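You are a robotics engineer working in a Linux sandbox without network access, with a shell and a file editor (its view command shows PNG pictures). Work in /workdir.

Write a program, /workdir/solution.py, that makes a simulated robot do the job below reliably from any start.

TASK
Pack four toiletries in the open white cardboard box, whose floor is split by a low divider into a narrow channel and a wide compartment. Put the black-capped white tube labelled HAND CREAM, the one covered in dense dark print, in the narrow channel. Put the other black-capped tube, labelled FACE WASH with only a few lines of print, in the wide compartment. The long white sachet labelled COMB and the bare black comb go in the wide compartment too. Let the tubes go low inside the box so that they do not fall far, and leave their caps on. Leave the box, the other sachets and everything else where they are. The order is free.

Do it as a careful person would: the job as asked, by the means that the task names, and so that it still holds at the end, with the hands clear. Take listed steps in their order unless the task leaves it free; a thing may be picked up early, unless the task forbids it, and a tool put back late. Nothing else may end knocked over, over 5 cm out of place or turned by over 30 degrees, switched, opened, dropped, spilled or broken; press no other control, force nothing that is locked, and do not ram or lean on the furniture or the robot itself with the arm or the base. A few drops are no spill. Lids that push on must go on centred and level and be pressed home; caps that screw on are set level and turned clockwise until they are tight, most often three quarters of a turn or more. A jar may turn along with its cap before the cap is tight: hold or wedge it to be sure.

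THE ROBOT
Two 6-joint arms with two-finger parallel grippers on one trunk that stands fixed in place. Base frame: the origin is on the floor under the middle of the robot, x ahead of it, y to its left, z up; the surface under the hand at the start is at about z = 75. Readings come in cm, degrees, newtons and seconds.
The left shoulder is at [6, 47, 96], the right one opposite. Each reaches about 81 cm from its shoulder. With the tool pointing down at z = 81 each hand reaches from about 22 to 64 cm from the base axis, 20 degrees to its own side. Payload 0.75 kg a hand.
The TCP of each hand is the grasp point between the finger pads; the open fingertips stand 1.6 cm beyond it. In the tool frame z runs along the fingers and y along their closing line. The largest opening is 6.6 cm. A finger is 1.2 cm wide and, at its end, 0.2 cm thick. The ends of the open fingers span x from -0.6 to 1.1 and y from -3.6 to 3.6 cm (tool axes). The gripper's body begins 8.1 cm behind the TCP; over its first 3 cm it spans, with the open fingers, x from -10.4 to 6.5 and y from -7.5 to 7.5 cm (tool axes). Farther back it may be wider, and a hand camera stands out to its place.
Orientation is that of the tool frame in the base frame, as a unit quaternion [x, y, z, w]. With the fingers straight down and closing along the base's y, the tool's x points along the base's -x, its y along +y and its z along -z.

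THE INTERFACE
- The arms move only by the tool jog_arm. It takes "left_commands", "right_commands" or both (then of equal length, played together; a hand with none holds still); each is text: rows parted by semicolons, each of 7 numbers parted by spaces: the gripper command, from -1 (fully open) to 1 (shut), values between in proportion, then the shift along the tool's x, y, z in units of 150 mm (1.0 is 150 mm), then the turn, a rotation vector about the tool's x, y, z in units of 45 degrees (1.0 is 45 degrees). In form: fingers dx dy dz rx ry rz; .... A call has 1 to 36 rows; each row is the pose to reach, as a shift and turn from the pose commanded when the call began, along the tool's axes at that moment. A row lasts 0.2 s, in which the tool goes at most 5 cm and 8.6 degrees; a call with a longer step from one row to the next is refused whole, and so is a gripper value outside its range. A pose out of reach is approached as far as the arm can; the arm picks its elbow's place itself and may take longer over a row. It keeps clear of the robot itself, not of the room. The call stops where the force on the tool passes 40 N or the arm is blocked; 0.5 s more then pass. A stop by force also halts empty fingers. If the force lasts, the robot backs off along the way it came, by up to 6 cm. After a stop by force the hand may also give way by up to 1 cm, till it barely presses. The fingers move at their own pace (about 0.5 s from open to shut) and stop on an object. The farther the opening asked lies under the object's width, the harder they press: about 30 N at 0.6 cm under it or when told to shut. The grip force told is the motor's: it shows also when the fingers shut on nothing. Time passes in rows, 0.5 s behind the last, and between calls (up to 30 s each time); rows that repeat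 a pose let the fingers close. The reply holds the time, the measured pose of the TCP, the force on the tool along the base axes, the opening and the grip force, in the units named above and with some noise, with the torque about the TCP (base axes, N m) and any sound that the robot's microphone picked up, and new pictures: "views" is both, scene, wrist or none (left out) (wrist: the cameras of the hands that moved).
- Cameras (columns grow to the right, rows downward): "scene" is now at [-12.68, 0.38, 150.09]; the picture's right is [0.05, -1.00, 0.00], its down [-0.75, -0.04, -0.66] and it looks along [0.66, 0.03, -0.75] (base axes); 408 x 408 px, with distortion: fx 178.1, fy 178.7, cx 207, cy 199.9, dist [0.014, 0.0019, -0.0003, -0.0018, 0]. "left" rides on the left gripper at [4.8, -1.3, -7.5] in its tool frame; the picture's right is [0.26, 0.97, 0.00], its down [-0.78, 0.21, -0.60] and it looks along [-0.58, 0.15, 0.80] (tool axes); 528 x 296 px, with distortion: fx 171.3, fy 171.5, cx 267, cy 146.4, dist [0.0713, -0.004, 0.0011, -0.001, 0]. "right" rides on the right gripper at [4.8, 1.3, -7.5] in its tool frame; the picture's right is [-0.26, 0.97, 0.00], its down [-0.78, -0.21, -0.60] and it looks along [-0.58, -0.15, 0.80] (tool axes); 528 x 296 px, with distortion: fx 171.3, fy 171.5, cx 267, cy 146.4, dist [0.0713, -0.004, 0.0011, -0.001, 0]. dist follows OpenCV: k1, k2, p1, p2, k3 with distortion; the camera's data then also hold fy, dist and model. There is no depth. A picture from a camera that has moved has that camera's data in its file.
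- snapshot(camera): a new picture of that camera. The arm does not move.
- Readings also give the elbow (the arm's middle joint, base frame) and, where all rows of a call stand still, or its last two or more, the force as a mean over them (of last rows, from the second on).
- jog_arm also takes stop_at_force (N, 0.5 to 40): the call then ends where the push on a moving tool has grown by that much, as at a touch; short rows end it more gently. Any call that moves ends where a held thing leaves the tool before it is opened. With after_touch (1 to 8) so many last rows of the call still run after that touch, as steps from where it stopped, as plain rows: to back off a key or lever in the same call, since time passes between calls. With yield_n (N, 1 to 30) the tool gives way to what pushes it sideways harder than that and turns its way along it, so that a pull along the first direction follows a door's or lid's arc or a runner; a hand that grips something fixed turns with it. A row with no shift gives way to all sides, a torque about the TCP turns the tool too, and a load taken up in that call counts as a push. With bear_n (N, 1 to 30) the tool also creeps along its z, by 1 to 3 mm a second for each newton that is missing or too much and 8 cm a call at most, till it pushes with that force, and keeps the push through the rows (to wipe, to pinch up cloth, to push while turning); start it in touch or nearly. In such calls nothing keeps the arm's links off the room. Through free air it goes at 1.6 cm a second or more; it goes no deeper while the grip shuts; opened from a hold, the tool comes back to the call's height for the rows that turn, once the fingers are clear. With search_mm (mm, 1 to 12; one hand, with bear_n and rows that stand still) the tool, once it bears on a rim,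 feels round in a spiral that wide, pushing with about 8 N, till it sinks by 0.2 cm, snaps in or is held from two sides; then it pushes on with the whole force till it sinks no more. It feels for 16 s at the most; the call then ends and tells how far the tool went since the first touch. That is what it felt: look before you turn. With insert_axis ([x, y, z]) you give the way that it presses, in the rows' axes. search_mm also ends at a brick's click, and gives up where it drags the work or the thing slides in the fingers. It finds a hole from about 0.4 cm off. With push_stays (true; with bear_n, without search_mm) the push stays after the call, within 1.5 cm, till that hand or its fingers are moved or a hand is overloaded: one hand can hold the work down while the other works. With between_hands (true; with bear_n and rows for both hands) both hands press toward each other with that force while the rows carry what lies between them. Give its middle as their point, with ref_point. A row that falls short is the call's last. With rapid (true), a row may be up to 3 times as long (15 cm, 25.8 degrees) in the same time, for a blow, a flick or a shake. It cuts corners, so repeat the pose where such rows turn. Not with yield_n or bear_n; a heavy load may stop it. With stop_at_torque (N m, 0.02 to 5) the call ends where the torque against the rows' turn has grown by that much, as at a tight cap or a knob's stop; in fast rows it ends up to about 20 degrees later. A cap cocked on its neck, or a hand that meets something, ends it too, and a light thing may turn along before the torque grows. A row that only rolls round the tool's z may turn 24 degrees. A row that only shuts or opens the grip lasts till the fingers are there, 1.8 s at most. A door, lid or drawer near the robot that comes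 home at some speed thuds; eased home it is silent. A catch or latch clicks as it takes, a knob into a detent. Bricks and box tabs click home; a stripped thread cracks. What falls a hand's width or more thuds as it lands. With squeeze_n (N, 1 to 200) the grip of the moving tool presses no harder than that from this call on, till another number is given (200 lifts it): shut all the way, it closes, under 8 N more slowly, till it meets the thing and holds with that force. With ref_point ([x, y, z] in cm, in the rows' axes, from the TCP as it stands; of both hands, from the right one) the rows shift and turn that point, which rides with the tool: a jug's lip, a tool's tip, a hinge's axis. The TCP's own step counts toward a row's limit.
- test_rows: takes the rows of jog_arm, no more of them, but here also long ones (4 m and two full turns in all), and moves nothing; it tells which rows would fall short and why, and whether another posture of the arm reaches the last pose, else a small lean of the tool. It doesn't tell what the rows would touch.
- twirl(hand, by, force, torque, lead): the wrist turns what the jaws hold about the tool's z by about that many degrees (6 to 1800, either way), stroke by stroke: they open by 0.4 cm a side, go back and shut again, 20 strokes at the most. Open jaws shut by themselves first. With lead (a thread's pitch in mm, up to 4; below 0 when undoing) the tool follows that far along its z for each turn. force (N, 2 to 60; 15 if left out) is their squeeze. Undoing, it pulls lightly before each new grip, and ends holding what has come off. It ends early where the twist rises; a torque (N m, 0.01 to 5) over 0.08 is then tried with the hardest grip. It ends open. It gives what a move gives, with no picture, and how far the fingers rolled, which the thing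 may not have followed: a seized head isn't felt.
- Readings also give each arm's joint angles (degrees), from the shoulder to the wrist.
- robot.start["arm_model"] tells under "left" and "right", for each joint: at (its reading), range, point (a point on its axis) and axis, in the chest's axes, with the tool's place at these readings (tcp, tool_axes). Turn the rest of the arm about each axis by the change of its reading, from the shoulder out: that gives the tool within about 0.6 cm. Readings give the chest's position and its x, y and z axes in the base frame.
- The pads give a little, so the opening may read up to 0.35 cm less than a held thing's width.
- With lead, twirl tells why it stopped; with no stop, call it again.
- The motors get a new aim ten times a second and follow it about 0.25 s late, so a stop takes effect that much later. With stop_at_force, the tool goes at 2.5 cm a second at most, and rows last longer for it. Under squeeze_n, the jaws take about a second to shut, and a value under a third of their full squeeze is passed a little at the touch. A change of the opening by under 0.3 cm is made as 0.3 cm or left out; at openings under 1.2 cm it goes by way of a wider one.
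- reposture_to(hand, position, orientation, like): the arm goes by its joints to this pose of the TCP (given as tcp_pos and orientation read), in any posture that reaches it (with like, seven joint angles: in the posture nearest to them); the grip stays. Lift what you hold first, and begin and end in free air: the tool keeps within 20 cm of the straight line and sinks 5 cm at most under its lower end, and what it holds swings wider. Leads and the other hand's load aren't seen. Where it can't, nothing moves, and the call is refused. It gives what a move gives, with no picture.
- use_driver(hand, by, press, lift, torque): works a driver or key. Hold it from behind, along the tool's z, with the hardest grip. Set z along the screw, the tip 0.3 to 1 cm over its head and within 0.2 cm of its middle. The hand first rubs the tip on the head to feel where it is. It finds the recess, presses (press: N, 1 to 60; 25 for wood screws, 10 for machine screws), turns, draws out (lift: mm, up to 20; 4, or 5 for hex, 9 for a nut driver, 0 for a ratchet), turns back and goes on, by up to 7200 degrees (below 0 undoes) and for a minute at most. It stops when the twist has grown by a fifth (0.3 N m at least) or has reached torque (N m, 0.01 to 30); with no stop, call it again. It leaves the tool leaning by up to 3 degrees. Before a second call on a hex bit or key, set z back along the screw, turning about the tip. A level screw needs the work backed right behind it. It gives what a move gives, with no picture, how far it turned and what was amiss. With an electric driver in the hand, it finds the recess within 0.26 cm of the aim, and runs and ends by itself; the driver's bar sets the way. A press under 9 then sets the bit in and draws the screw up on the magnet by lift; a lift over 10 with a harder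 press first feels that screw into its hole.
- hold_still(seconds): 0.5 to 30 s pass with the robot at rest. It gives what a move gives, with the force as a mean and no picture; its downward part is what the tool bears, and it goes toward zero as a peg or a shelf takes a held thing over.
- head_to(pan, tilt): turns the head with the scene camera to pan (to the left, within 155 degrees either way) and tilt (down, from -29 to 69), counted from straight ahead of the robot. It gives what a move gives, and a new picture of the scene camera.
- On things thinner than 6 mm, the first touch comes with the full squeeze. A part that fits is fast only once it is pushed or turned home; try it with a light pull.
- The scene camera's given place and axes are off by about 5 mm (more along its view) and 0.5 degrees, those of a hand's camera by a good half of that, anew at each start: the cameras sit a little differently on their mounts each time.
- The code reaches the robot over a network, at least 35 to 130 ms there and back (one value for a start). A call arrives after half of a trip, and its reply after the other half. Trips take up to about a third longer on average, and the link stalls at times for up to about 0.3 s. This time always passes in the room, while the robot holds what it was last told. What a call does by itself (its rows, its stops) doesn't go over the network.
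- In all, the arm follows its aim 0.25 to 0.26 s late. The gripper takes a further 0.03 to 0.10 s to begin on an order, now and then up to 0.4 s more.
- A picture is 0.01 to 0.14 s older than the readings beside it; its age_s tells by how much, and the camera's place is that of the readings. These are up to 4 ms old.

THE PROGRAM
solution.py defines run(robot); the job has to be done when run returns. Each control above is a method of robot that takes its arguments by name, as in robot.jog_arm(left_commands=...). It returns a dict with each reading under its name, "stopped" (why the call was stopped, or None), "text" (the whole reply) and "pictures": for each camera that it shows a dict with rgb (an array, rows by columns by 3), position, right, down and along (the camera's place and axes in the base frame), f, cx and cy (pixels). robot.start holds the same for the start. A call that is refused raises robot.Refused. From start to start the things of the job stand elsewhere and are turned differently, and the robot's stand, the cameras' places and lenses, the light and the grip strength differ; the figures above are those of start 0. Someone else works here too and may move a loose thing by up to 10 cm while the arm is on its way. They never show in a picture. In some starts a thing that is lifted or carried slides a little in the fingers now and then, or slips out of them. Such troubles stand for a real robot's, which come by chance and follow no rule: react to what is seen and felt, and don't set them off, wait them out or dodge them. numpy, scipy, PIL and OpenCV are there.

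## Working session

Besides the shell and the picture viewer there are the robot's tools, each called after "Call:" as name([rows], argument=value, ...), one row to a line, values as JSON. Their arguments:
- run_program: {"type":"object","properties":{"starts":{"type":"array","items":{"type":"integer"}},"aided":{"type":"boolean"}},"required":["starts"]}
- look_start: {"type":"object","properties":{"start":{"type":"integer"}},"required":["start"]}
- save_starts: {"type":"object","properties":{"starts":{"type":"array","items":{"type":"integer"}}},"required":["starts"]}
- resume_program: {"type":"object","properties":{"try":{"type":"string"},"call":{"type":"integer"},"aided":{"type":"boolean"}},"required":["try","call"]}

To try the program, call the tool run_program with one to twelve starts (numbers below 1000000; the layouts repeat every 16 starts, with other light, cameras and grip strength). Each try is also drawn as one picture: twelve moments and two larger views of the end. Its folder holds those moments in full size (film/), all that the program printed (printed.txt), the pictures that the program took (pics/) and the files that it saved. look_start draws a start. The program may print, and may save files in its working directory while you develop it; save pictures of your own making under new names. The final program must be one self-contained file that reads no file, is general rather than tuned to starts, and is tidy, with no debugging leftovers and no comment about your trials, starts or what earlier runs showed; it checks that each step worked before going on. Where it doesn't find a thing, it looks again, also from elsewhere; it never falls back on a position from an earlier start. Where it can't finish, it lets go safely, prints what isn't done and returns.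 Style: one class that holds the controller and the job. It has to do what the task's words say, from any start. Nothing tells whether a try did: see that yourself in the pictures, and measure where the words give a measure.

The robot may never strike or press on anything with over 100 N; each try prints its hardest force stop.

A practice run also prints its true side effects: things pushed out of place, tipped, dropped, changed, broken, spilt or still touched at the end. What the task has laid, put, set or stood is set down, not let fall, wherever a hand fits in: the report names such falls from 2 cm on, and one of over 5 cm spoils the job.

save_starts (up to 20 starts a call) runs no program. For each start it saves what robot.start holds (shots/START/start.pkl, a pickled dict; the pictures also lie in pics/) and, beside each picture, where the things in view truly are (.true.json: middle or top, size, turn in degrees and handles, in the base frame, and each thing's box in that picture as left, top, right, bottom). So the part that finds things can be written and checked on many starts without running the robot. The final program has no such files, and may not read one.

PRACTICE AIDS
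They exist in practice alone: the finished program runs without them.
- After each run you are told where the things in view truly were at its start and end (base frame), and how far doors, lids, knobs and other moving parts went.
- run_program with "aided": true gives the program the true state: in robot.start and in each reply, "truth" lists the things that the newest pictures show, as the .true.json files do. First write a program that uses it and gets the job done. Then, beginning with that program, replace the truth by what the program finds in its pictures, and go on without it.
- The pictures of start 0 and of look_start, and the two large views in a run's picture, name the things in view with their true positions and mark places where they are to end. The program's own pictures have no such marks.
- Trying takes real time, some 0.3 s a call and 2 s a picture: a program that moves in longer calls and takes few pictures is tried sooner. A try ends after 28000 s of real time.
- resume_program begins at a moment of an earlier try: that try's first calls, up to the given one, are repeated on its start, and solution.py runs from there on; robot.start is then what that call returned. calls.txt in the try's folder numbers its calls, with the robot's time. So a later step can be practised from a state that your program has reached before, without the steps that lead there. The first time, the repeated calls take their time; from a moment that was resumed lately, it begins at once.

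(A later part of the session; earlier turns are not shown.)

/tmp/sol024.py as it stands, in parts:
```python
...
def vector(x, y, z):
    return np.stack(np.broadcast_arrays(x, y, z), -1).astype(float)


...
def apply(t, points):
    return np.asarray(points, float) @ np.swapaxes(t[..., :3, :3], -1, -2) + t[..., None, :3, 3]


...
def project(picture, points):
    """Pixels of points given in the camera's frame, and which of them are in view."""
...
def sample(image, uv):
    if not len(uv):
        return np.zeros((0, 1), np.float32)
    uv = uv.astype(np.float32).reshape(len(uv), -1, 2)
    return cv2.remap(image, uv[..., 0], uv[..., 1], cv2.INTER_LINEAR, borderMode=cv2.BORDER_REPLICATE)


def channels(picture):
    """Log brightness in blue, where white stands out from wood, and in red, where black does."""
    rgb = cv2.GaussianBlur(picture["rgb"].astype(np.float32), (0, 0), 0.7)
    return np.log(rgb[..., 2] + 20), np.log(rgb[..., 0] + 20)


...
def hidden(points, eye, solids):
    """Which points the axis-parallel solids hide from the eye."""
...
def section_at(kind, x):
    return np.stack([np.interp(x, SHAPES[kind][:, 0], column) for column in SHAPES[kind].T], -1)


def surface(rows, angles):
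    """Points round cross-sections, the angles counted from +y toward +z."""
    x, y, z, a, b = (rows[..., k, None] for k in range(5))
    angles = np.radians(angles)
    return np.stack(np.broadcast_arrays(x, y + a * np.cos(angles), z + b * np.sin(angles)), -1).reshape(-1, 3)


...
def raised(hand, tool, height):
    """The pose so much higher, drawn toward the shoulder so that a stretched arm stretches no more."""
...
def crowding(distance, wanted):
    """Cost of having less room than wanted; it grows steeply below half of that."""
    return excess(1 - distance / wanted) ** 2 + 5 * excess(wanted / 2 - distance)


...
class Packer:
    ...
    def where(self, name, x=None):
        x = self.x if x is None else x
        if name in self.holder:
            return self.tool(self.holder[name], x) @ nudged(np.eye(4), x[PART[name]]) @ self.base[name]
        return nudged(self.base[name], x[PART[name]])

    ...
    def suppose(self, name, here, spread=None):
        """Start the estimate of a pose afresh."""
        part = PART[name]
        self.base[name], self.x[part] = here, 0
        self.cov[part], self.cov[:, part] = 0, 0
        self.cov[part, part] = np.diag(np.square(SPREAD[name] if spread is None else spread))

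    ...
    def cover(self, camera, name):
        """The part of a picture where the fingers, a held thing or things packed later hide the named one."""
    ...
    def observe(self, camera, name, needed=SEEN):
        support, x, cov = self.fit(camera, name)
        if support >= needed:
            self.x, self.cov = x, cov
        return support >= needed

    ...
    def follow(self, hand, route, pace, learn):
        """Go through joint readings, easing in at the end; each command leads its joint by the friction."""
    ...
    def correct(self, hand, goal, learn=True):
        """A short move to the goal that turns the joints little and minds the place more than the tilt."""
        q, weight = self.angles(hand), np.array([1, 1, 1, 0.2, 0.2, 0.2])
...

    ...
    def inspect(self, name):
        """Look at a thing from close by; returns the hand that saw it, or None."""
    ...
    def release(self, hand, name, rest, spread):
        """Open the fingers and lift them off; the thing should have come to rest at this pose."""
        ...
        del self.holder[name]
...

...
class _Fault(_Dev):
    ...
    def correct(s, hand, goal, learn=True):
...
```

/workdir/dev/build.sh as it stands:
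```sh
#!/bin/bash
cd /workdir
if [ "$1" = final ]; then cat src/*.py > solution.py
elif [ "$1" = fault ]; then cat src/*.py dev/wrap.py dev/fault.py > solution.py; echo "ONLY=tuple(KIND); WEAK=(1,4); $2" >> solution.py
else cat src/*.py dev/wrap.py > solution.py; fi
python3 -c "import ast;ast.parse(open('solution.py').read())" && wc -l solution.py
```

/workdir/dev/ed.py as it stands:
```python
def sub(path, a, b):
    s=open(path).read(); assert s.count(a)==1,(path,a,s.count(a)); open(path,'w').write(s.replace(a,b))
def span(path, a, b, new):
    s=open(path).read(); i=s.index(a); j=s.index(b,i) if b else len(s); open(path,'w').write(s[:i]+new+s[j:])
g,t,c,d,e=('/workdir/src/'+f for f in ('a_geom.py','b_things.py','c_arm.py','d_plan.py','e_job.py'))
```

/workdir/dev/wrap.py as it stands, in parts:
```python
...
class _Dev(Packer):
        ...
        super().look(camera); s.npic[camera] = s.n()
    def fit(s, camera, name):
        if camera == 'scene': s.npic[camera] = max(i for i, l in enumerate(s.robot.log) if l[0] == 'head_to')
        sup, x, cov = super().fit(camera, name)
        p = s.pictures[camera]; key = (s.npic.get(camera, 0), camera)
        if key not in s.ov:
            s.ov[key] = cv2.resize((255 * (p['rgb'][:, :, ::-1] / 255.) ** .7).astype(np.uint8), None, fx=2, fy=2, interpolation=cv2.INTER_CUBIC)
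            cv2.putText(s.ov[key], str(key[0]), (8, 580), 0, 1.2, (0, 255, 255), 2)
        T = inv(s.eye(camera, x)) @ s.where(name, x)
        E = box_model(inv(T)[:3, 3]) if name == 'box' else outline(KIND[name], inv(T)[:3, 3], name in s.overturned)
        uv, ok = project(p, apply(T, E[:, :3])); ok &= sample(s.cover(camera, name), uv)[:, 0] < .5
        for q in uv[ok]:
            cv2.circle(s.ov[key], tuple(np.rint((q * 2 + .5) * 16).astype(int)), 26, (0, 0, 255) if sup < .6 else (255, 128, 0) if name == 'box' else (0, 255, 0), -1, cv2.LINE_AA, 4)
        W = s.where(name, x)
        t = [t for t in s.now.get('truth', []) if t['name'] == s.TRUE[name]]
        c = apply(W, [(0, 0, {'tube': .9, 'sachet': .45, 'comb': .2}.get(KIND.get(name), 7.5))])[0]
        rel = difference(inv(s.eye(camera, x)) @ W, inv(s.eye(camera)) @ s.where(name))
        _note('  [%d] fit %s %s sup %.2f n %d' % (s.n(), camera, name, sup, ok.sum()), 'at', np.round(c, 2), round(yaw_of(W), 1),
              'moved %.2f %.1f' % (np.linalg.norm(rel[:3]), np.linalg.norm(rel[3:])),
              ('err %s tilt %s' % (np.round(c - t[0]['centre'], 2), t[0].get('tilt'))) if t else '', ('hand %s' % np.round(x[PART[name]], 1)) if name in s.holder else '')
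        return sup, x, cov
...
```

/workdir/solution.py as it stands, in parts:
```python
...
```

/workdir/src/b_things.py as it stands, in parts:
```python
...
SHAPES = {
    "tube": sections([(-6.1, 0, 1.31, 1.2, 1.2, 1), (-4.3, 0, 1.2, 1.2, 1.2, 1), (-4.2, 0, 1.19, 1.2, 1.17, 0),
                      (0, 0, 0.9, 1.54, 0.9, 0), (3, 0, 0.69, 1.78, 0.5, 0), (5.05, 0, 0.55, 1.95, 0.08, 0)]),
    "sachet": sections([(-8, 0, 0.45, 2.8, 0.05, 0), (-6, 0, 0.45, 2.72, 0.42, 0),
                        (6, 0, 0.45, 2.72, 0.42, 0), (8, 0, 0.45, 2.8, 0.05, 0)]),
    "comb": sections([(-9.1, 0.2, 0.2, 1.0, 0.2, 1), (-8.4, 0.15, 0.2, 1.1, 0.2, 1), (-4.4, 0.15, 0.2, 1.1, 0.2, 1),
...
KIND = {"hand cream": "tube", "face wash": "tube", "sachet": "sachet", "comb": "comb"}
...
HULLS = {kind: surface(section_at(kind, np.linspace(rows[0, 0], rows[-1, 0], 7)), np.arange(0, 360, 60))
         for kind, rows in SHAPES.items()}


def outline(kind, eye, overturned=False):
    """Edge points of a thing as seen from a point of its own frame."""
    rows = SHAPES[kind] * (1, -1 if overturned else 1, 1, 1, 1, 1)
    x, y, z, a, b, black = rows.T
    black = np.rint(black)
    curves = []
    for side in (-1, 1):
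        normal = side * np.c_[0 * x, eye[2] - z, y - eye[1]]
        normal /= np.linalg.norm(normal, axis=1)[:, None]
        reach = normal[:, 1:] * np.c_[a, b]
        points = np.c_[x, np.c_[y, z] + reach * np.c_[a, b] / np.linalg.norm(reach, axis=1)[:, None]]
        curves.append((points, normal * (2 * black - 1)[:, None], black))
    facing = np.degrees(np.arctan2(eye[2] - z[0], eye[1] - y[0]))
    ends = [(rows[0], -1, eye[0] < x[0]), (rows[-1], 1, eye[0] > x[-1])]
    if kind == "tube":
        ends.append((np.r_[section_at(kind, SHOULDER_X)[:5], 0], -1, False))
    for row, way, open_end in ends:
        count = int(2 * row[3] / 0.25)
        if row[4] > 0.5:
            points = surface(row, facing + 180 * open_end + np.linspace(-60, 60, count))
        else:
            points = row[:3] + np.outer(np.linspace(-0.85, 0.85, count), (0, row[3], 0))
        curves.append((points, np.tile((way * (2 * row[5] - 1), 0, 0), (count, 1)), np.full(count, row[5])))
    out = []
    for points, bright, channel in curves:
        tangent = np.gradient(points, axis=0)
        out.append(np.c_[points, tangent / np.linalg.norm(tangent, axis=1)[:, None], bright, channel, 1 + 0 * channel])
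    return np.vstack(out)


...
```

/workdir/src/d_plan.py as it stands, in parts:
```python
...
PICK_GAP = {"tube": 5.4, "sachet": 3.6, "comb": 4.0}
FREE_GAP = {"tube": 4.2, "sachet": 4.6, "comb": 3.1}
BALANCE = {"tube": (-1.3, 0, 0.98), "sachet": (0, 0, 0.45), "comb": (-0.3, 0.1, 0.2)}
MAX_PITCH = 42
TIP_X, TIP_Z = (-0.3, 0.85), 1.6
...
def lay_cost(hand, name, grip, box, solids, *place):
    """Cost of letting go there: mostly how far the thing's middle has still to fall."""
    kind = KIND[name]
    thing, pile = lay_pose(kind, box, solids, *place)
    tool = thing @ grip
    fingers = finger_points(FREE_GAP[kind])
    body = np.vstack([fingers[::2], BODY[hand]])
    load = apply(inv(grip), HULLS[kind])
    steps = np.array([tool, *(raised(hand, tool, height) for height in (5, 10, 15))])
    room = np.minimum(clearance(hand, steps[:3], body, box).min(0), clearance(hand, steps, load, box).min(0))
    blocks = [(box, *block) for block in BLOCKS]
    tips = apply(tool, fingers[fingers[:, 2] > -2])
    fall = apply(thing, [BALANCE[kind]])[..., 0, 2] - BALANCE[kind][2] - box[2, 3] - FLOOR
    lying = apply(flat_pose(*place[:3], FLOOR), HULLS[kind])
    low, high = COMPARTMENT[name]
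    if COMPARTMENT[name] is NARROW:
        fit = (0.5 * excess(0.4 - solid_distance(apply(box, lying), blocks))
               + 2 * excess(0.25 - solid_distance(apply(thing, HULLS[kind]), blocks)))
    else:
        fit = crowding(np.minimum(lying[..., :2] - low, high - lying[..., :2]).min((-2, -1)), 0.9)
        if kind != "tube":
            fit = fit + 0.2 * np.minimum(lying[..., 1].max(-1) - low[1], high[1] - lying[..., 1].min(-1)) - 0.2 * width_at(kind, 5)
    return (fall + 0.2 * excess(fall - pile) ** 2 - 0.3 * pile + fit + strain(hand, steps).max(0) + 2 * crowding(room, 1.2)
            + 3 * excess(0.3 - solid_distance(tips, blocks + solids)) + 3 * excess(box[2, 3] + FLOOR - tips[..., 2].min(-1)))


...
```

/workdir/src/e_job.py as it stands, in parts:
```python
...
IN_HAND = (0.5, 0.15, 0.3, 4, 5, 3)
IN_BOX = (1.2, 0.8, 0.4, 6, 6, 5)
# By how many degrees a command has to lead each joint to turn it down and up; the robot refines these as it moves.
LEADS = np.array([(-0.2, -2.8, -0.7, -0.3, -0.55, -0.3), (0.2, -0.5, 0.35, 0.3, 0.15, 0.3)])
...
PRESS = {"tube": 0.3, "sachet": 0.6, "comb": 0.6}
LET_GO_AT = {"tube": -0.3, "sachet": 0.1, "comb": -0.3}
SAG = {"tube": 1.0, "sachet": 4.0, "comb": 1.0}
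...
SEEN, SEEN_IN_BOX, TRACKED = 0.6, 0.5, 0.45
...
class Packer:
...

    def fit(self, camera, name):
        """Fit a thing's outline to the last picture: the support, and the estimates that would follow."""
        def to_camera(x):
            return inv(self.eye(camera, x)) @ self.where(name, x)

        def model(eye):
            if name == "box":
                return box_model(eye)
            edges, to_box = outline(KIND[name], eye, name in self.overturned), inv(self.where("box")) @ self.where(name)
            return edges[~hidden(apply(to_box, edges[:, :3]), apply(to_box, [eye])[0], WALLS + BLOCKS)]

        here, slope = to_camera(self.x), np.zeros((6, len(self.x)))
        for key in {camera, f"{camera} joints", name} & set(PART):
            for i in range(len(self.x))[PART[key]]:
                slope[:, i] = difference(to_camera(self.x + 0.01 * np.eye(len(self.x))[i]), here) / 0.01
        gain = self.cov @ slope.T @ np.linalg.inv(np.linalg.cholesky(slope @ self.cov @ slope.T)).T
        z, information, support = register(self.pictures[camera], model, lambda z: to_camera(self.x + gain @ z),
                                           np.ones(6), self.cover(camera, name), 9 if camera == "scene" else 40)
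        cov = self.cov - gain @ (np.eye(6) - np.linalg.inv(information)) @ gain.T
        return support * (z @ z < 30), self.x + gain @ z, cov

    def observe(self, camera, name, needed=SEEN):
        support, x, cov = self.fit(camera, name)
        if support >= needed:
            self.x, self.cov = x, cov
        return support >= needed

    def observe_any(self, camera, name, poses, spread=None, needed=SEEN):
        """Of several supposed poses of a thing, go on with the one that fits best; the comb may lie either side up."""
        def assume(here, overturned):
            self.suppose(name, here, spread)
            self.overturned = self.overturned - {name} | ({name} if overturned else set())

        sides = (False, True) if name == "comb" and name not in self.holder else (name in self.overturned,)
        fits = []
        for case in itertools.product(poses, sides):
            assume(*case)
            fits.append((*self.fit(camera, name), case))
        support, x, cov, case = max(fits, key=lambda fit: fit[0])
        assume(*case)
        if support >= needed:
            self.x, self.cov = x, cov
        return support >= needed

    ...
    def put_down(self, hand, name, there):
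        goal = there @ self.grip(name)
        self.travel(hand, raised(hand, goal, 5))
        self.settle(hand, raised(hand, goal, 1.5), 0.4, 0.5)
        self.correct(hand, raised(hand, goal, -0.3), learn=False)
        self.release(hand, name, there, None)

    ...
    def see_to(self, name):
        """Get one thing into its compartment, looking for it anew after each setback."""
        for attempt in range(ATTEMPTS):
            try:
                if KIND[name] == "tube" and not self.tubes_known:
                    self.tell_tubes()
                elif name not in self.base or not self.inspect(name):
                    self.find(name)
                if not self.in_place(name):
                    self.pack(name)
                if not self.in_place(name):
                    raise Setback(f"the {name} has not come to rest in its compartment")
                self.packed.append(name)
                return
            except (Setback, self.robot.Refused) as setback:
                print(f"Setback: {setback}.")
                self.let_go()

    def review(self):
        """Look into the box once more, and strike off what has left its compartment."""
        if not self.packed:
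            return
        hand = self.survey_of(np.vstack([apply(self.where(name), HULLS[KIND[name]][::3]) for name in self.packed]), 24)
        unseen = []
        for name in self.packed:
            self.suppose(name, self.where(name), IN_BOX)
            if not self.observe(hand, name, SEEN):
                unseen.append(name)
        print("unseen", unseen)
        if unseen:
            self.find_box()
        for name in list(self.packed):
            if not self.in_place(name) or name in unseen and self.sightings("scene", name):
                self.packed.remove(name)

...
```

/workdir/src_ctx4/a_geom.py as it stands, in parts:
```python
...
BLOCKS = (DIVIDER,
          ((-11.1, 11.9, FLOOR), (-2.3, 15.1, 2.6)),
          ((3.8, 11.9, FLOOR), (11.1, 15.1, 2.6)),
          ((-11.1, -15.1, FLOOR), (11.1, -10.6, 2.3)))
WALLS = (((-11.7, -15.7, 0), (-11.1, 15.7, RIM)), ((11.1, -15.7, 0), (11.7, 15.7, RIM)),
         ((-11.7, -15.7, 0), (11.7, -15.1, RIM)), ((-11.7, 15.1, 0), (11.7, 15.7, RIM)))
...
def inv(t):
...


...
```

View /workdir/pics/m.png

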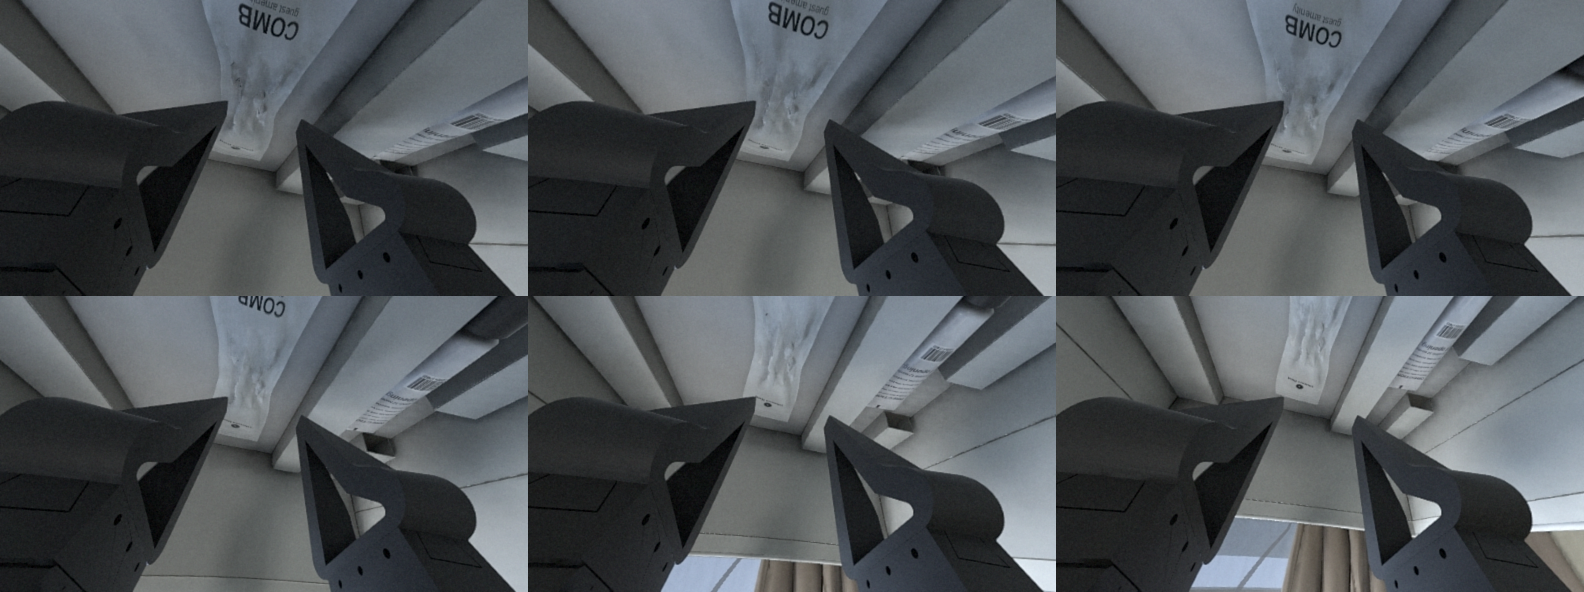

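```bash
cd /workdir && cp -r src src_ctx5 && python3 - <<'E'
import sys; sys.path.insert(0,'dev')
from ed import *
sub(t,'''def outline(kind, eye, overturned=False):''','''# Points on a thing's black part and on the pale beside it, and the least contrast between the two.
BLACK = {"tube": (surface(section_at("tube", np.linspace(-5.8, -4.6, 6)), np.linspace(60, 120, 5)),
                  surface(section_at("tube", np.linspace(-3.5, 4, 20)), np.linspace(60, 120, 5)), 0.6),
         "comb": (vector(np.linspace(-8, 8, 30), [[-0.3], [0], [0.3]], 0.4).reshape(-1, 3),
                  vector(np.linspace(-8, 8, 30), [[-2], [2]], 0).reshape(-1, 3), 0.4)}


def outline(kind, eye, overturned=False):''')
sub(t,'''          for kind, rows in SHAPES.items()}


# Points'''[1:],'''         for kind, rows in SHAPES.items()}
# Points''')
sub(e,'''    def fit(self, camera, name):
        """Fit a thing's outline to the last picture: the support, and the estimates that would follow."""''','''    def shows_black(self, camera, name, x, if_hidden):
        """Whether a lying thing's black part is black where the estimate x puts it; shadows and ledges are not."""
        if KIND.get(name) not in BLACK or name in self.holder:
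            return True
        picture, eye, to_box = self.pictures[camera], self.eye(camera, x), inv(self.where("box", x))
        *patches, contrast = BLACK[KIND[name]]
        tones = []
        for patch in patches:
            points = apply(self.where(name, x), patch)
            uv, seen = project(picture, apply(inv(eye), points))
            seen &= sample(self.cover(camera, name), uv)[:, 0] < 0.5
            seen &= ~hidden(apply(to_box, points), (to_box @ eye)[:3, 3], WALLS + BLOCKS)
            if seen.mean() < 0.2:
                return if_hidden
            tones.append(np.median(sample(channels(picture)[1], uv)[seen]))
        return tones[1] - tones[0] > contrast

    def fit(self, camera, name, trusted):
        """Fit a thing's outline to the last picture: the support, and the estimates that would follow."""''')
sub(e,'''        cov = self.cov - gain @ (np.eye(6) - np.linalg.inv(information)) @ gain.T
        return support * (z @ z < 30), self.x + gain @ z, cov
''','''        x, cov = self.x + gain @ z, self.cov - gain @ (np.eye(6) - np.linalg.inv(information)) @ gain.T
        return support * (z @ z < 30 and self.shows_black(camera, name, x, trusted)), x, cov
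''')
sub(e,"support, x, cov = self.fit(camera, name)\n","support, x, cov = self.fit(camera, name, trusted=True)\n")
sub(e,"fits.append((*self.fit(camera, name), case))","fits.append((*self.fit(camera, name, trusted=False), case))")
sub(e,"elif name not in self.base or not self.inspect(name):","elif attempt or name not in self.base or not self.inspect(name):")
sub(e,'''LET_GO_AT = {"tube": -0.3, "sachet": 0.1, "comb": -0.3}''','''LET_GO_AT = {"tube": -0.3, "sachet": 0.8, "comb": -0.3}''')
sub(e,"self.correct(hand, raised(hand, goal, -0.3), learn=False)\n        self.release(hand, name, there, None)","self.correct(hand, raised(hand, goal, LET_GO_AT[KIND[name]]), learn=False)\n        self.release(hand, name, there, None)")
sub(e,'''IN_BOX = (1.2, 0.8, 0.4, 6, 6, 5)''','''IN_BOX = (1.2, 0.8, 0.4, 6, 6, 5)
UNMOVED = (0.3, 0.3, 0.1, 2, 2, 2)''')
sub(e,'''            self.suppose(name, self.where(name), IN_BOX)
            if not self.observe(hand, name, SEEN):
                unseen.append(name)
''','''            for spread, needed in ((UNMOVED, SEEN_IN_BOX), (IN_BOX, SEEN)):
                self.suppose(name, self.where(name), spread)
                if self.observe(hand, name, needed):
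                    break
            else:
                unseen.append(name)
''')
sub(d,'"sachet": 4.6, "comb": 3.1}','"sachet": 4.2, "comb": 3.1}')
sub(d,'''        fit = crowding(np.minimum(lying[..., :2] - low, high - lying[..., :2]).min((-2, -1)), 0.9)
''','''        fit = crowding(np.minimum(lying[..., :2] - low, high - lying[..., :2]).min((-2, -1)), MARGIN[kind])
''')
sub(d,'''MAX_PITCH = 42''','''MARGIN = {"tube": 0.9, "sachet": 1.6, "comb": 0.9}
MAX_PITCH = 42''')
sub('dev/wrap.py','def fit(s, camera, name):','def fit(s, camera, name, trusted):')
sub('dev/wrap.py','super().fit(camera, name)','super().fit(camera, name, trusted)')
E
cat dev/fake.py | head -40; dev/build.sh
```

```text
# kinematic stand-in to catch plain bugs before a real run
import sys,pickle; sys.path.insert(0,'/workdir')
import numpy as np, solution as S
from scipy.spatial.transform import Rotation as R
log=pickle.load(open('/workdir/runs/006_start17/log.pkl','rb'))
class Fake:
    class Refused(Exception): pass
    def __init__(s):
        s.start=log[0][1]; s.T={h:S.pose(s.start[h+'_tcp_pos'],R.from_quat(s.start[h+'_orientation']).as_matrix()) for h in S.SIDE}
        s.M={h:S.inv(s.T[h])@S.camera_pose(s.start['pictures'][h]) for h in S.SIDE}; s.g={h:6.6 for h in S.SIDE}; s.n=0; s.last=3.
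    def rep(s,pics={}):
        r={'stopped':None,'text':'','pictures':pics}; s.n+=1
        for h,T in s.T.items():
            r.update({h+'_tcp_pos':T[:3,3].round(2),h+'_orientation':R.from_matrix(T[:3,:3]).as_quat(),h+'_joint angles':np.insert(S.joints(h,T),2,0),h+'_finger_gap':s.g[h],h+'_force':0,h+'_grasp_force':0})
        return r
    def reposture_to(s,hand,position,orientation,like): s.T[hand]=S.pose(position,R.from_quat(orientation).as_matrix()); return s.rep()
    def head_to(s,**k): return s.rep(log[2][-1]['pictures'])
    def snapshot(s,camera): return {'pictures':log[2][-1]['pictures']}
    def jog_arm(s,views=None,squeeze_n=None,**k):
        pics={}
        for key,t in k.items():
            h=key.split('_')[0]; rows=np.array([r.split() for r in t.split(';')],float); assert len(rows)<=36
            P=S.pose(rows[:,1:4]*15,R.from_rotvec(rows[:,4:]*45,degrees=True).as_matrix()); last=np.eye(4)
            for p in P:
                d=S.difference(p,last); last=p; assert np.linalg.norm(d[:3])<5 and np.linalg.norm(d[3:])<8.6,d
            s.T[h]=s.T[h]@P[-1]; s.g[h]=(1-rows[-1,0])*3.3
            if rows[-1,0]==1: s.g[h]={27:3.2,20:2.4,28:.2}.get(squeeze_n,s.last)
            s.last=s.g[h]
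            if views:
                C=s.T[h]@s.M[h]; pics[h]={**s.start['pictures'][h],'position':C[:3,3],'right':C[:3,0],'down':C[:3,1],'along':C[:3,2]}
        return s.rep(pics)
reg=S.register
S.register=lambda p,m,tc,sig,*a,**k: reg(p,m,tc,sig,*a,**k) if p['rgb'].shape[0]==408 else (reg(p,m,tc,sig,*a,**k)[0]*0,np.eye(len(sig))*4,0.9)
S.Packer.check_hold=lambda *a:True
import os; os.makedirs('/tmp/fake',exist_ok=True); os.chdir('/tmp/fake')
f=Fake(); S.run(f); print(f.n,'calls')
1551 solution.py
```

```bash
cd /workdir && sed -i 's/^S.Packer.check_hold=lambda \*a:True/S.Packer.check_hold=lambda *a:True\n_sb=S.Packer.shows_black; S.Packer.shows_black=lambda *a:(_sb(*a),True)[1]/' dev/fake.py && timeout 550 python3 dev/fake.py 2>&1 | tail -8 && dev/build.sh fault "COUNT=2; KINDS=('moved','drop','drop','box')"
```

```text
120 calls
1603 solution.py
```

Call:
run_program(starts=[58,59,62,68,69,70,71,72,73,74], aided=true)

```text
start 58: the program ran to its end; ended at 246 s after 118 calls; force stops 0; side effects: none; picture: runs/028_start58/film.png
truly, at the start (base frame, cm): hand cream tube middle [27.0, 15.0, 75.9], turned -90.0 degrees; face wash tube middle [37.0, 4.1, 75.9], turned -92.0 degrees; comb sachet middle [32.0, -7.0, 75.5], turned 0.0 degrees; comb middle [31.1, -26.8, 75.2], turned -40.0 degrees; tube cap middle [21.8, 15.0, 76.3], turned -90.0 degrees; tube cap middle [42.2, 3.9, 76.3], turned -92.0 degrees; white box middle [56.2, 0.0, 82.5], turned -93.0 degrees
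truly, at the end (base frame, cm): face wash tube middle [56.8, -2.6, 76.7], turned -11.0 degrees; comb sachet middle [57.1, -6.0, 75.7]; comb middle [56.2, 0.6, 75.6], turned -99.0 degrees
! faults {'hand cream': 'moved', 'comb': 'moved'}
Setback: the hand cream is not where it was.
Setback: the comb is not where it was.

start 59: the program ran to its end; ended at 283 s after 139 calls; force stops 1, the hardest at 46 N; side effects: none; picture: runs/028_start59/film.png
truly, at the start (base frame, cm): hand cream tube middle [27.0, 25.0, 75.9], turned -90.0 degrees; narrow box compartment top [56.7, 19.9, 75.3], turned -93.0 degrees; face wash tube middle [37.0, 14.1, 75.9], turned -92.0 degrees; wide box compartment top [56.1, 6.8, 75.3], turned -93.0 degrees; comb sachet middle [32.0, 3.0, 75.5], turned 0.0 degrees; comb middle [38.7, -4.0, 75.2], turned 8.0 degrees; tube cap middle [42.2, 13.9, 76.3], turned -92.0 degrees; white box middle [56.2, 10.0, 82.5], turned -93.0 degrees; thick USB cable middle [67.0, 31.6, 75.9]
truly, at the end (base frame, cm): hand cream tube middle [54.4, 20.2, 76.3], turned -87.0 degrees; narrow box compartment top [56.6, 20.1, 75.3], turned -93.0 degrees; face wash tube middle [56.2, 5.7, 76.3], turned -117.0 degrees; wide box compartment top [56.0, 7.0, 75.3], turned -93.0 degrees; comb sachet middle [55.9, 11.8, 75.8]; comb middle [56.4, 1.4, 75.6], turned 88.0 degrees; tube cap middle [49.3, 20.0, 76.7], turned -87.0 degrees
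! faults {'hand cream': 'moved', 'face wash': 'box'}
Setback: the hand cream is not where it was.

start 62: the program ran to its end; ended at 968 s after 470 calls; force stops 0; side effects: none; picture: runs/028_start62/film.png
truly, at the start (base frame, cm): hand cream tube middle [32.0, 30.0, 75.9], turned -90.0 degrees; narrow box compartment top [61.7, 24.9, 75.3], turned -93.0 degrees; face wash tube middle [42.0, 19.1, 75.9], turned -92.0 degrees; comb sachet middle [37.0, 8.0, 75.5], turned 0.0 degrees; comb middle [47.2, -14.2, 75.2], turned -12.0 degrees; tube cap middle [26.8, 30.0, 76.3], turned -90.0 degrees; tube cap middle [47.2, 18.9, 76.3], turned -92.0 degrees
truly, at the end (base frame, cm): hand cream tube middle [57.5, 25.6, 76.3], turned -96.0 degrees; narrow box compartment top [61.7, 25.1, 75.3], turned -93.0 degrees; face wash tube middle [60.9, 12.3, 76.3], turned -135.0 degrees; wide box compartment top [61.1, 11.9, 75.3], turned -93.0 degrees; comb sachet middle [59.7, 16.4, 76.3]; comb middle [62.1, 15.7, 75.6], turned -93.0 degrees; tube cap middle [52.4, 26.1, 76.7], turned -96.0 degrees
! faults {'hand cream': 'drop', 'sachet': 'drop'}
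Setback: the hand cream slipped out.
Setback: the hand cream is not where it was.
Setback: the hand cream is nowhere to be seen.
Setback: the hand cream is nowhere to be seen.
Setback: the sachet slipped out.
Setback: the sachet is not where it was.
Setback: the sachet is not where it was.
Setback: the sachet is not where it was.
Setback: the hand cream is not where it was.
Setback: the hand cream is not where it was.
Setback: the hand cream is nowhere to be seen.
Setback: the hand cream is nowhere to be seen.
Setback: the sachet is not where it was.
Setback: the sachet is not where it was.
Setback: the sachet is not where it was.
Setback: the sachet is not where it was.
Setback: no hand gets at the hand cream.
Setback: the hand cream is nowhere to be seen.
Setback: the sachet is not where it was.

start 68: the program ran to its end; ended at 328 s after 167 calls; force stops 0; side effects: none; picture: runs/028_start68/film.png
truly, at the start (base frame, cm): hand cream tube middle [27.0, 25.0, 75.9], turned -90.0 degrees; narrow box compartment top [56.7, 19.9, 75.3], turned -93.0 degrees; face wash tube middle [37.0, 14.1, 75.9], turned -92.0 degrees; wide box compartment top [56.1, 6.8, 75.3], turned -93.0 degrees; comb sachet middle [32.0, 3.0, 75.5], turned 0.0 degrees; comb middle [31.6, -20.7, 75.2], turned 69.0 degrees; tube cap middle [21.8, 25.0, 76.3], turned -90.0 degrees; tube cap middle [42.2, 13.9, 76.3], turned -92.0 degrees; white box middle [56.3, 10.0, 82.5], turned -93.0 degrees
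truly, at the end (base frame, cm): hand cream tube middle [53.8, 20.3, 76.3], turned 92.0 degrees; narrow box compartment top [56.8, 20.1, 75.3], turned -93.0 degrees; face wash tube middle [56.8, 5.2, 76.3], turned -109.0 degrees; wide box compartment top [56.2, 7.0, 75.3], turned -93.0 degrees; comb sachet middle [57.1, 9.7, 75.8]; comb middle [56.1, 1.5, 75.6], turned -93.0 degrees; tube cap middle [48.7, 20.1, 76.7], turned 92.0 degrees
! faults {'sachet': 'moved', 'hand cream': 'drop'}
Setback: the sachet is not where it was.

start 69: the program ran to its end; ended at 306 s after 150 calls; force stops 0; side effects: none; picture: runs/028_start69/film.png
truly, at the start (base frame, cm): hand cream tube middle [32.0, 20.0, 75.9], turned -90.0 degrees; face wash tube middle [42.0, 9.1, 75.9], turned -92.0 degrees; comb sachet middle [37.0, -2.0, 75.5], turned 0.0 degrees; comb middle [38.7, -24.7, 75.2], turned -54.0 degrees; tube cap middle [26.8, 20.0, 76.3], turned -90.0 degrees; tube cap middle [47.2, 8.9, 76.3], turned -92.0 degrees
truly, at the end (base frame, cm): hand cream tube middle [59.9, 15.2, 76.3], turned 88.0 degrees; narrow box compartment top [61.7, 14.9, 75.3], turned -93.0 degrees; face wash tube middle [58.9, 5.0, 77.0], turned 100.0 degrees; wide box compartment top [61.1, 1.8, 75.3], turned -93.0 degrees; comb sachet middle [62.2, 4.6, 75.7]; comb middle [61.5, 6.5, 76.1], turned -97.0 degrees
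! faults {'face wash': 'moved', 'hand cream': 'drop'}
Setback: the hand cream slipped out.
Setback: the face wash is not where it was.

start 70: the program ran to its end; ended at 261 s after 133 calls; force stops 0; side effects: none; picture: runs/028_start70/film.png
truly, at the start (base frame, cm): hand cream tube middle [27.0, 10.0, 75.9], turned -90.0 degrees; face wash tube middle [37.0, -0.9, 75.9], turned -92.0 degrees; comb sachet middle [32.0, -12.0, 75.5], turned 0.0 degrees; comb middle [41.4, -27.5, 75.2], turned 108.0 degrees; tube cap middle [21.8, 10.0, 76.3], turned -90.0 degrees; tube cap middle [42.2, -1.1, 76.3], turned -92.0 degrees; white box middle [56.2, -5.0, 82.5], turned -93.0 degrees
truly, at the end (base frame, cm): hand cream tube middle [55.1, 5.2, 76.3], turned -86.0 degrees; face wash tube middle [58.1, -6.9, 76.3], turned -71.0 degrees; comb sachet middle [55.2, -12.2, 76.0]; comb middle [56.3, -2.6, 75.6], turned 88.0 degrees
! faults {'face wash': 'box', 'comb': 'moved'}
Setback: the comb is not where it was.

start 71: the program ran to its end; ended at 277 s after 135 calls; force stops 0; side effects: none; picture: runs/028_start71/film.png
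truly, at the start (base frame, cm): hand cream tube middle [27.0, 20.0, 75.9], turned -90.0 degrees; narrow box compartment top [56.7, 14.9, 75.3], turned -93.0 degrees; face wash tube middle [37.0, 9.1, 75.9], turned -92.0 degrees; wide box compartment top [56.1, 1.8, 75.3], turned -93.0 degrees; comb sachet middle [32.0, -2.0, 75.5], turned 0.0 degrees; comb middle [37.0, -18.7, 75.2], turned 59.0 degrees; tube cap middle [21.8, 20.0, 76.3], turned -90.0 degrees; tube cap middle [42.2, 8.9, 76.3], turned -92.0 degrees; white box middle [56.2, 5.0, 82.5], turned -93.0 degrees
truly, at the end (base frame, cm): hand cream tube middle [54.6, 15.1, 76.3], turned -87.0 degrees; narrow box compartment top [56.7, 14.9, 75.3], turned -93.0 degrees; face wash tube middle [58.5, 2.0, 76.5], turned -144.0 degrees; wide box compartment top [56.1, 1.8, 75.3], turned -93.0 degrees; comb sachet middle [57.1, 5.6, 75.7]; comb middle [48.0, -7.3, 83.8], turned -10.0 degrees
! faults {'comb': 'drop', 'face wash': 'box'}
Setback: the comb slipped out.
Setback: no hand gets at the comb.

start 72: the program ran to its end; ended at 395 s after 185 calls; force stops 0; side effects: none; picture: runs/028_start72/film.png
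truly, at the start (base frame, cm): hand cream tube middle [27.0, 25.0, 75.9], turned -90.0 degrees; narrow box compartment top [56.7, 19.9, 75.3], turned -93.0 degrees; face wash tube middle [37.0, 14.1, 75.9], turned -92.0 degrees; comb sachet middle [32.0, 3.0, 75.5], turned 0.0 degrees; comb middle [43.9, -14.4, 75.2], turned -109.0 degrees; tube cap middle [21.8, 25.0, 76.3], turned -90.0 degrees; tube cap middle [42.2, 13.9, 76.3], turned -92.0 degrees; white box middle [56.2, 10.0, 82.5], turned -93.0 degrees
truly, at the end (base frame, cm): hand cream tube middle [54.0, 19.9, 76.3], turned -89.0 degrees; narrow box compartment top [56.6, 20.0, 75.3], turned -93.0 degrees; face wash tube middle [56.2, 6.0, 76.3], turned -129.0 degrees; wide box compartment top [56.0, 6.9, 75.3], turned -93.0 degrees; comb sachet middle [41.4, 2.3, 75.4]; comb middle [56.9, 11.0, 75.6], turned 87.0 degrees; tube cap middle [48.9, 19.8, 76.7], turned -89.0 degrees
! faults {'hand cream': 'box', 'sachet': 'drop'}
Setback: the sachet slipped out.
Setback: the sachet is nowhere to be seen.
Setback: no hand gets at the sachet.
Setback: no hand gets at the sachet.
Setback: no hand gets at the sachet.

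start 73: the program ran to its end; ended at 272 s after 130 calls; force stops 0; side effects: none; picture: runs/028_start73/film.png
truly, at the start (base frame, cm): hand cream tube middle [27.0, 15.0, 75.9], turned -90.0 degrees; face wash tube middle [37.0, 4.1, 75.9], turned -92.0 degrees; comb sachet middle [32.0, -7.0, 75.5], turned 0.0 degrees; comb middle [39.1, -29.4, 75.2], turned 29.0 degrees; tube cap middle [21.8, 15.0, 76.3], turned -90.0 degrees; tube cap middle [42.2, 3.9, 76.3], turned -92.0 degrees; white box middle [56.2, 0.0, 82.5], turned -93.0 degrees
truly, at the end (base frame, cm): hand cream tube middle [54.7, 9.8, 76.3], turned 92.0 degrees; narrow box compartment top [56.7, 10.0, 75.3], turned -93.0 degrees; face wash tube middle [53.3, -2.3, 76.3], turned 80.0 degrees; wide box compartment top [56.1, -3.2, 75.3], turned -93.0 degrees; comb sachet middle [56.9, -6.4, 75.8]; comb middle [56.4, 1.8, 75.6], turned -88.0 degrees
! faults {'hand cream': 'drop', 'sachet': 'box'}
Setback: the hand cream slipped out.

start 74: the program ran to its end; ended at 261 s after 131 calls; force stops 0; side effects: none; picture: runs/028_start74/film.png
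truly, at the start (base frame, cm): hand cream tube middle [27.0, 15.0, 75.9], turned -90.0 degrees; face wash tube middle [37.0, 4.1, 75.9], turned -92.0 degrees; comb sachet middle [32.0, -7.0, 75.5], turned 0.0 degrees; comb middle [31.1, -26.8, 75.2], turned -40.0 degrees; tube cap middle [21.8, 15.0, 76.3], turned -90.0 degrees; tube cap middle [42.2, 3.9, 76.3], turned -92.0 degrees; white box middle [56.2, 0.0, 82.5], turned -93.0 degrees
truly, at the end (base frame, cm): face wash tube middle [56.7, -3.5, 76.6], turned -35.0 degrees; comb sachet middle [58.0, -5.3, 75.7]; comb middle [56.2, 0.3, 75.6], turned -97.0 degrees
! faults {'comb': 'moved', 'sachet': 'drop'}
Setback: the sachet slipped out.
Setback: the comb is not where it was.
```

```bash
cd /workdir && grep -v settle runs/028_start72/notes.txt | sed -n '/FAULT drop/,$p' | grep -v "fit left box\|fit right box\|fit scene box" | cut -c1-170 | grep -i "sachet\|unseen" | tail -60
```

```text
sightings left sachet [[0.66, 40.9, 2.69, 85.0], [0.5, 21.7, 24.89, 65.0], [0.47, 24.4, 30.29, 235.0]]
sightings left sachet [[0.34, 4.8, 4.1, 15.0], [0.23, 4.2, 8.3, 150.0], [0.15, -3.3, 3.5, 35.0]]
sightings left sachet [[0.29, 2.4, 3.8, 25.0], [0.22, 2.4, 9.2, 150.0], [0.18, 3.0, 12.8, 90.0]]
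sightings left sachet [[0.62, 40.9, 2.69, 85.0], [0.38, 22.6, 11.09, 65.0], [0.38, 22.6, 10.79, 245.0]]
sightings left sachet [[0.2, 6.0, -5.8, 5.0], [0.2, 5.7, -3.1, 180.0], [0.09, 11.1, -3.4, 95.0]]
sightings left sachet [[0.19, 3.0, -3.1, 5.0], [0.08, 8.4, -5.5, 90.0], [0.08, 8.4, 1.7, 90.0]]
sightings left sachet [[0.62, 40.9, 2.68, 85.0], [0.43, 44.5, -8.42, 150.0], [0.42, 45.7, -3.32, 170.0]]
sightings left sachet [[0.0, 11.1, 14.9, 0.0], [0.0, 11.1, 14.6, 0.0], [0.0, 11.1, 14.3, 0.0]]
sightings left sachet [[0.0, 11.1, 14.9, 0.0], [0.0, 11.1, 14.6, 0.0], [0.0, 11.1, 14.3, 0.0]]
sightings left sachet [[0.36, 66.7, 28.47, 165.0], [0.35, 53.8, 52.77, 355.0], [0.3, 67.9, 34.77, 260.0]]
sightings left sachet [[0.3, 10.8, -1.0, 275.0], [0.21, 5.1, 3.2, 15.0], [0.0, 11.1, -7.6, 0.0]]
sightings left sachet [[0.29, 8.4, -0.1, 270.0], [0.2, 3.3, 2.6, 30.0], [0.0, 11.1, -7.9, 0.0]]
Setback: the sachet is nowhere to be seen.
sightings scene sachet [[0.6, 40.6, 2.03, 90.0], [0.38, 45.1, 3.83, 135.0], [0.36, 65.5, 43.43, 140.0]]
sightings left sachet [[0.31, 68.2, 30.95, 350.0], [0.28, 34.0, 20.45, 90.0], [0.25, 62.5, 29.75, 185.0]]
sightings left sachet [[0.71, -3.3, -14.2, 0.0], [0.64, 0.0, -14.2, 0.0], [0.42, 1.2, 11.6, 0.0]]
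sightings left sachet [[0.61, -4.2, -12.1, 0.0], [0.55, 0.9, 11.9, 0.0], [0.49, -6.3, 11.6, 180.0]]
sightings left sachet [[0.27, 59.2, 39.91, 325.0], [0.27, 64.3, 41.41, 325.0], [0.25, 64.6, 28.81, 45.0]]
sightings left sachet [[0.59, 1.8, 11.9, 5.0], [0.44, -5.4, 11.6, 0.0], [0.35, -5.1, 7.4, 195.0]]
sightings left sachet [[0.6, 0.6, 11.9, 180.0], [0.5, -6.0, 11.6, 180.0], [0.42, 7.2, 11.9, 180.0]]
sightings left sachet [[0.32, 38.2, 20.42, 270.0], [0.29, 27.7, 9.62, 225.0], [0.28, 36.1, 14.12, 135.0]]
sightings left sachet [[0.62, -3.9, -13.9, 180.0], [0.59, 1.2, -13.9, 180.0], [0.5, 1.8, 11.9, 185.0]]
sightings left sachet [[0.46, 1.2, 11.6, 185.0], [0.45, -6.3, 11.6, 180.0], [0.4, -6.3, 7.7, 190.0]]
sightings left sachet [[0.69, 40.6, 1.85, 85.0], [0.46, 22.0, 24.65, 245.0], [0.45, 23.5, 31.25, 95.0]]
sightings left sachet [[0.32, 5.1, 4.7, 10.0], [0.23, 4.2, 8.3, 150.0], [0.11, 6.6, -6.1, 250.0]]
sightings left sachet [[0.29, 2.4, 2.6, 35.0], [0.18, 3.9, 12.5, 85.0], [0.12, 8.4, 12.5, 265.0]]
  [82] fit left sachet sup 0.62 n 138 at [41.06  2.37 75.44] 86.8 moved 0.74 1.8 err [-0.34  0.07  0.04] tilt None 
sachet right 70.33 [-0.4 42.   0. ] [-0.1 -3.2 17.8  4.4 23.3  0.2]
Setback: no hand gets at the sachet.
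sightings scene sachet [[0.58, 41.2, 2.04, 90.0], [0.37, 65.5, 43.44, 140.0], [0.36, 44.8, 3.84, 135.0]]
sightings left sachet [[0.82, 40.9, 2.16, 85.0], [0.39, 42.7, -5.64, 125.0], [0.36, 46.0, 10.26, 30.0]]
sightings left sachet [[0.37, -0.6, 0.5, 355.0], [0.32, 4.2, -14.2, 0.0], [0.23, 0.6, 7.1, 180.0]]
sightings left sachet [[0.43, -2.1, 0.8, 0.0], [0.28, 2.4, -13.9, 10.0], [0.25, 0.0, 7.1, 180.0]]
  [88] fit left sachet sup 0.66 n 138 at [41.15  2.29 75.44] 87.3 moved 0.36 2.4 err [-0.25 -0.01  0.04] tilt None 
sachet right 74.02 [-0.4 42.   0. ] [  0.9  -3.2  88.7   7.5 -29.8   1.6]
Setback: no hand gets at the sachet.
unseen []
  [162] fit left sachet sup 0.48 n 138 at [41.04  2.25 75.44] 87.1 moved 0.11 0.3 err [-0.36 -0.05  0.04] tilt None 
sightings scene sachet [[0.58, 41.2, 2.17, 90.0], [0.37, 45.1, 3.67, 135.0], [0.35, 65.5, 43.57, 320.0]]
sightings left sachet [[0.7, 40.9, 2.47, 90.0], [0.37, 43.3, -5.33, 305.0], [0.33, 46.9, 7.27, 0.0]]
sightings left sachet [[0.36, 0.0, -2.8, 350.0], [0.33, 3.3, -4.6, 330.0], [0.32, -5.7, -8.2, 85.0]]
sightings left sachet [[0.39, 0.0, -2.8, 0.0], [0.28, -3.3, -10.0, 50.0], [0.28, 0.0, 5.0, 180.0]]
  [168] fit left sachet sup 0.61 n 138 at [41.11  2.35 75.44] 86.9 moved 0.26 3.1 err [-0.29  0.05  0.04] tilt None 
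sachet right 58.53 [-0.4 41.9  0. ] [ 1.4 -1.4 16.4 -0.8 27.7  1.7]
Setback: no hand gets at the sachet.
sightings scene sachet [[0.58, 41.2, 2.06, 90.0], [0.38, 45.1, 3.56, 135.0], [0.37, 65.5, 43.46, 320.0]]
sightings left sachet [[0.72, 40.6, 2.26, 85.0], [0.4, 43.0, -5.54, 125.0], [0.36, 28.3, 13.36, 200.0]]
sightings left sachet [[0.35, 3.9, -14.2, 0.0], [0.34, -0.6, -3.1, 355.0], [0.33, -3.6, -4.6, 335.0]]
sightings left sachet [[0.38, -1.8, -4.0, 5.0], [0.34, -4.5, -3.7, 335.0], [0.33, 2.1, -13.0, 0.0]]
  [174] fit left sachet sup 0.58 n 138 at [40.99  2.35 75.44] 86.9 moved 0.42 2.0 err [-0.41  0.05  0.04] tilt None 
sightings left sachet [[0.4, 38.8, 2.23, 285.0], [0.32, 45.7, -4.97, 155.0], [0.25, 34.3, -6.47, 210.0]]
sightings left sachet [[0.75, 1.2, 5.0, 180.0], [0.75, -1.8, 5.0, 180.0], [0.55, -5.4, 11.9, 180.0]]
sightings left sachet [[0.81, -1.8, 5.3, 180.0], [0.51, -6.6, 11.9, 175.0], [0.44, 0.3, -3.1, 0.0]]
  [178] fit left sachet sup 0.48 n 138 at [56.64  7.16 77.48] -2.9 moved 0.56 0.8 err [15.24  4.86  2.08] tilt None 
sightings left sachet [[0.09, 65.2, 45.11, 320.0], [0.08, 61.9, 34.61, 55.0], [0.06, 67.6, 34.31, 85.0]]
sightings left sachet [[0.78, 0.0, 5.0, 180.0], [0.56, 2.1, 11.9, 185.0], [0.5, -5.4, 11.9, 0.0]]
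sightings left sachet [[0.84, -0.3, 5.0, 180.0], [0.52, -6.3, 11.9, 175.0], [0.48, 0.3, -3.1, 0.0]]
  [182] fit left sachet sup 0.51 n 138 at [56.59  7.19 77.54] -2.8 moved 0.53 1.7 err [15.19  4.89  2.14] tilt None 
  [184] fit left sachet sup 0.56 n 138 at [56.61  7.11 77.54] -2.8 moved 0.06 0.2 err [15.21  4.81  2.14] tilt None 
unseen []
```

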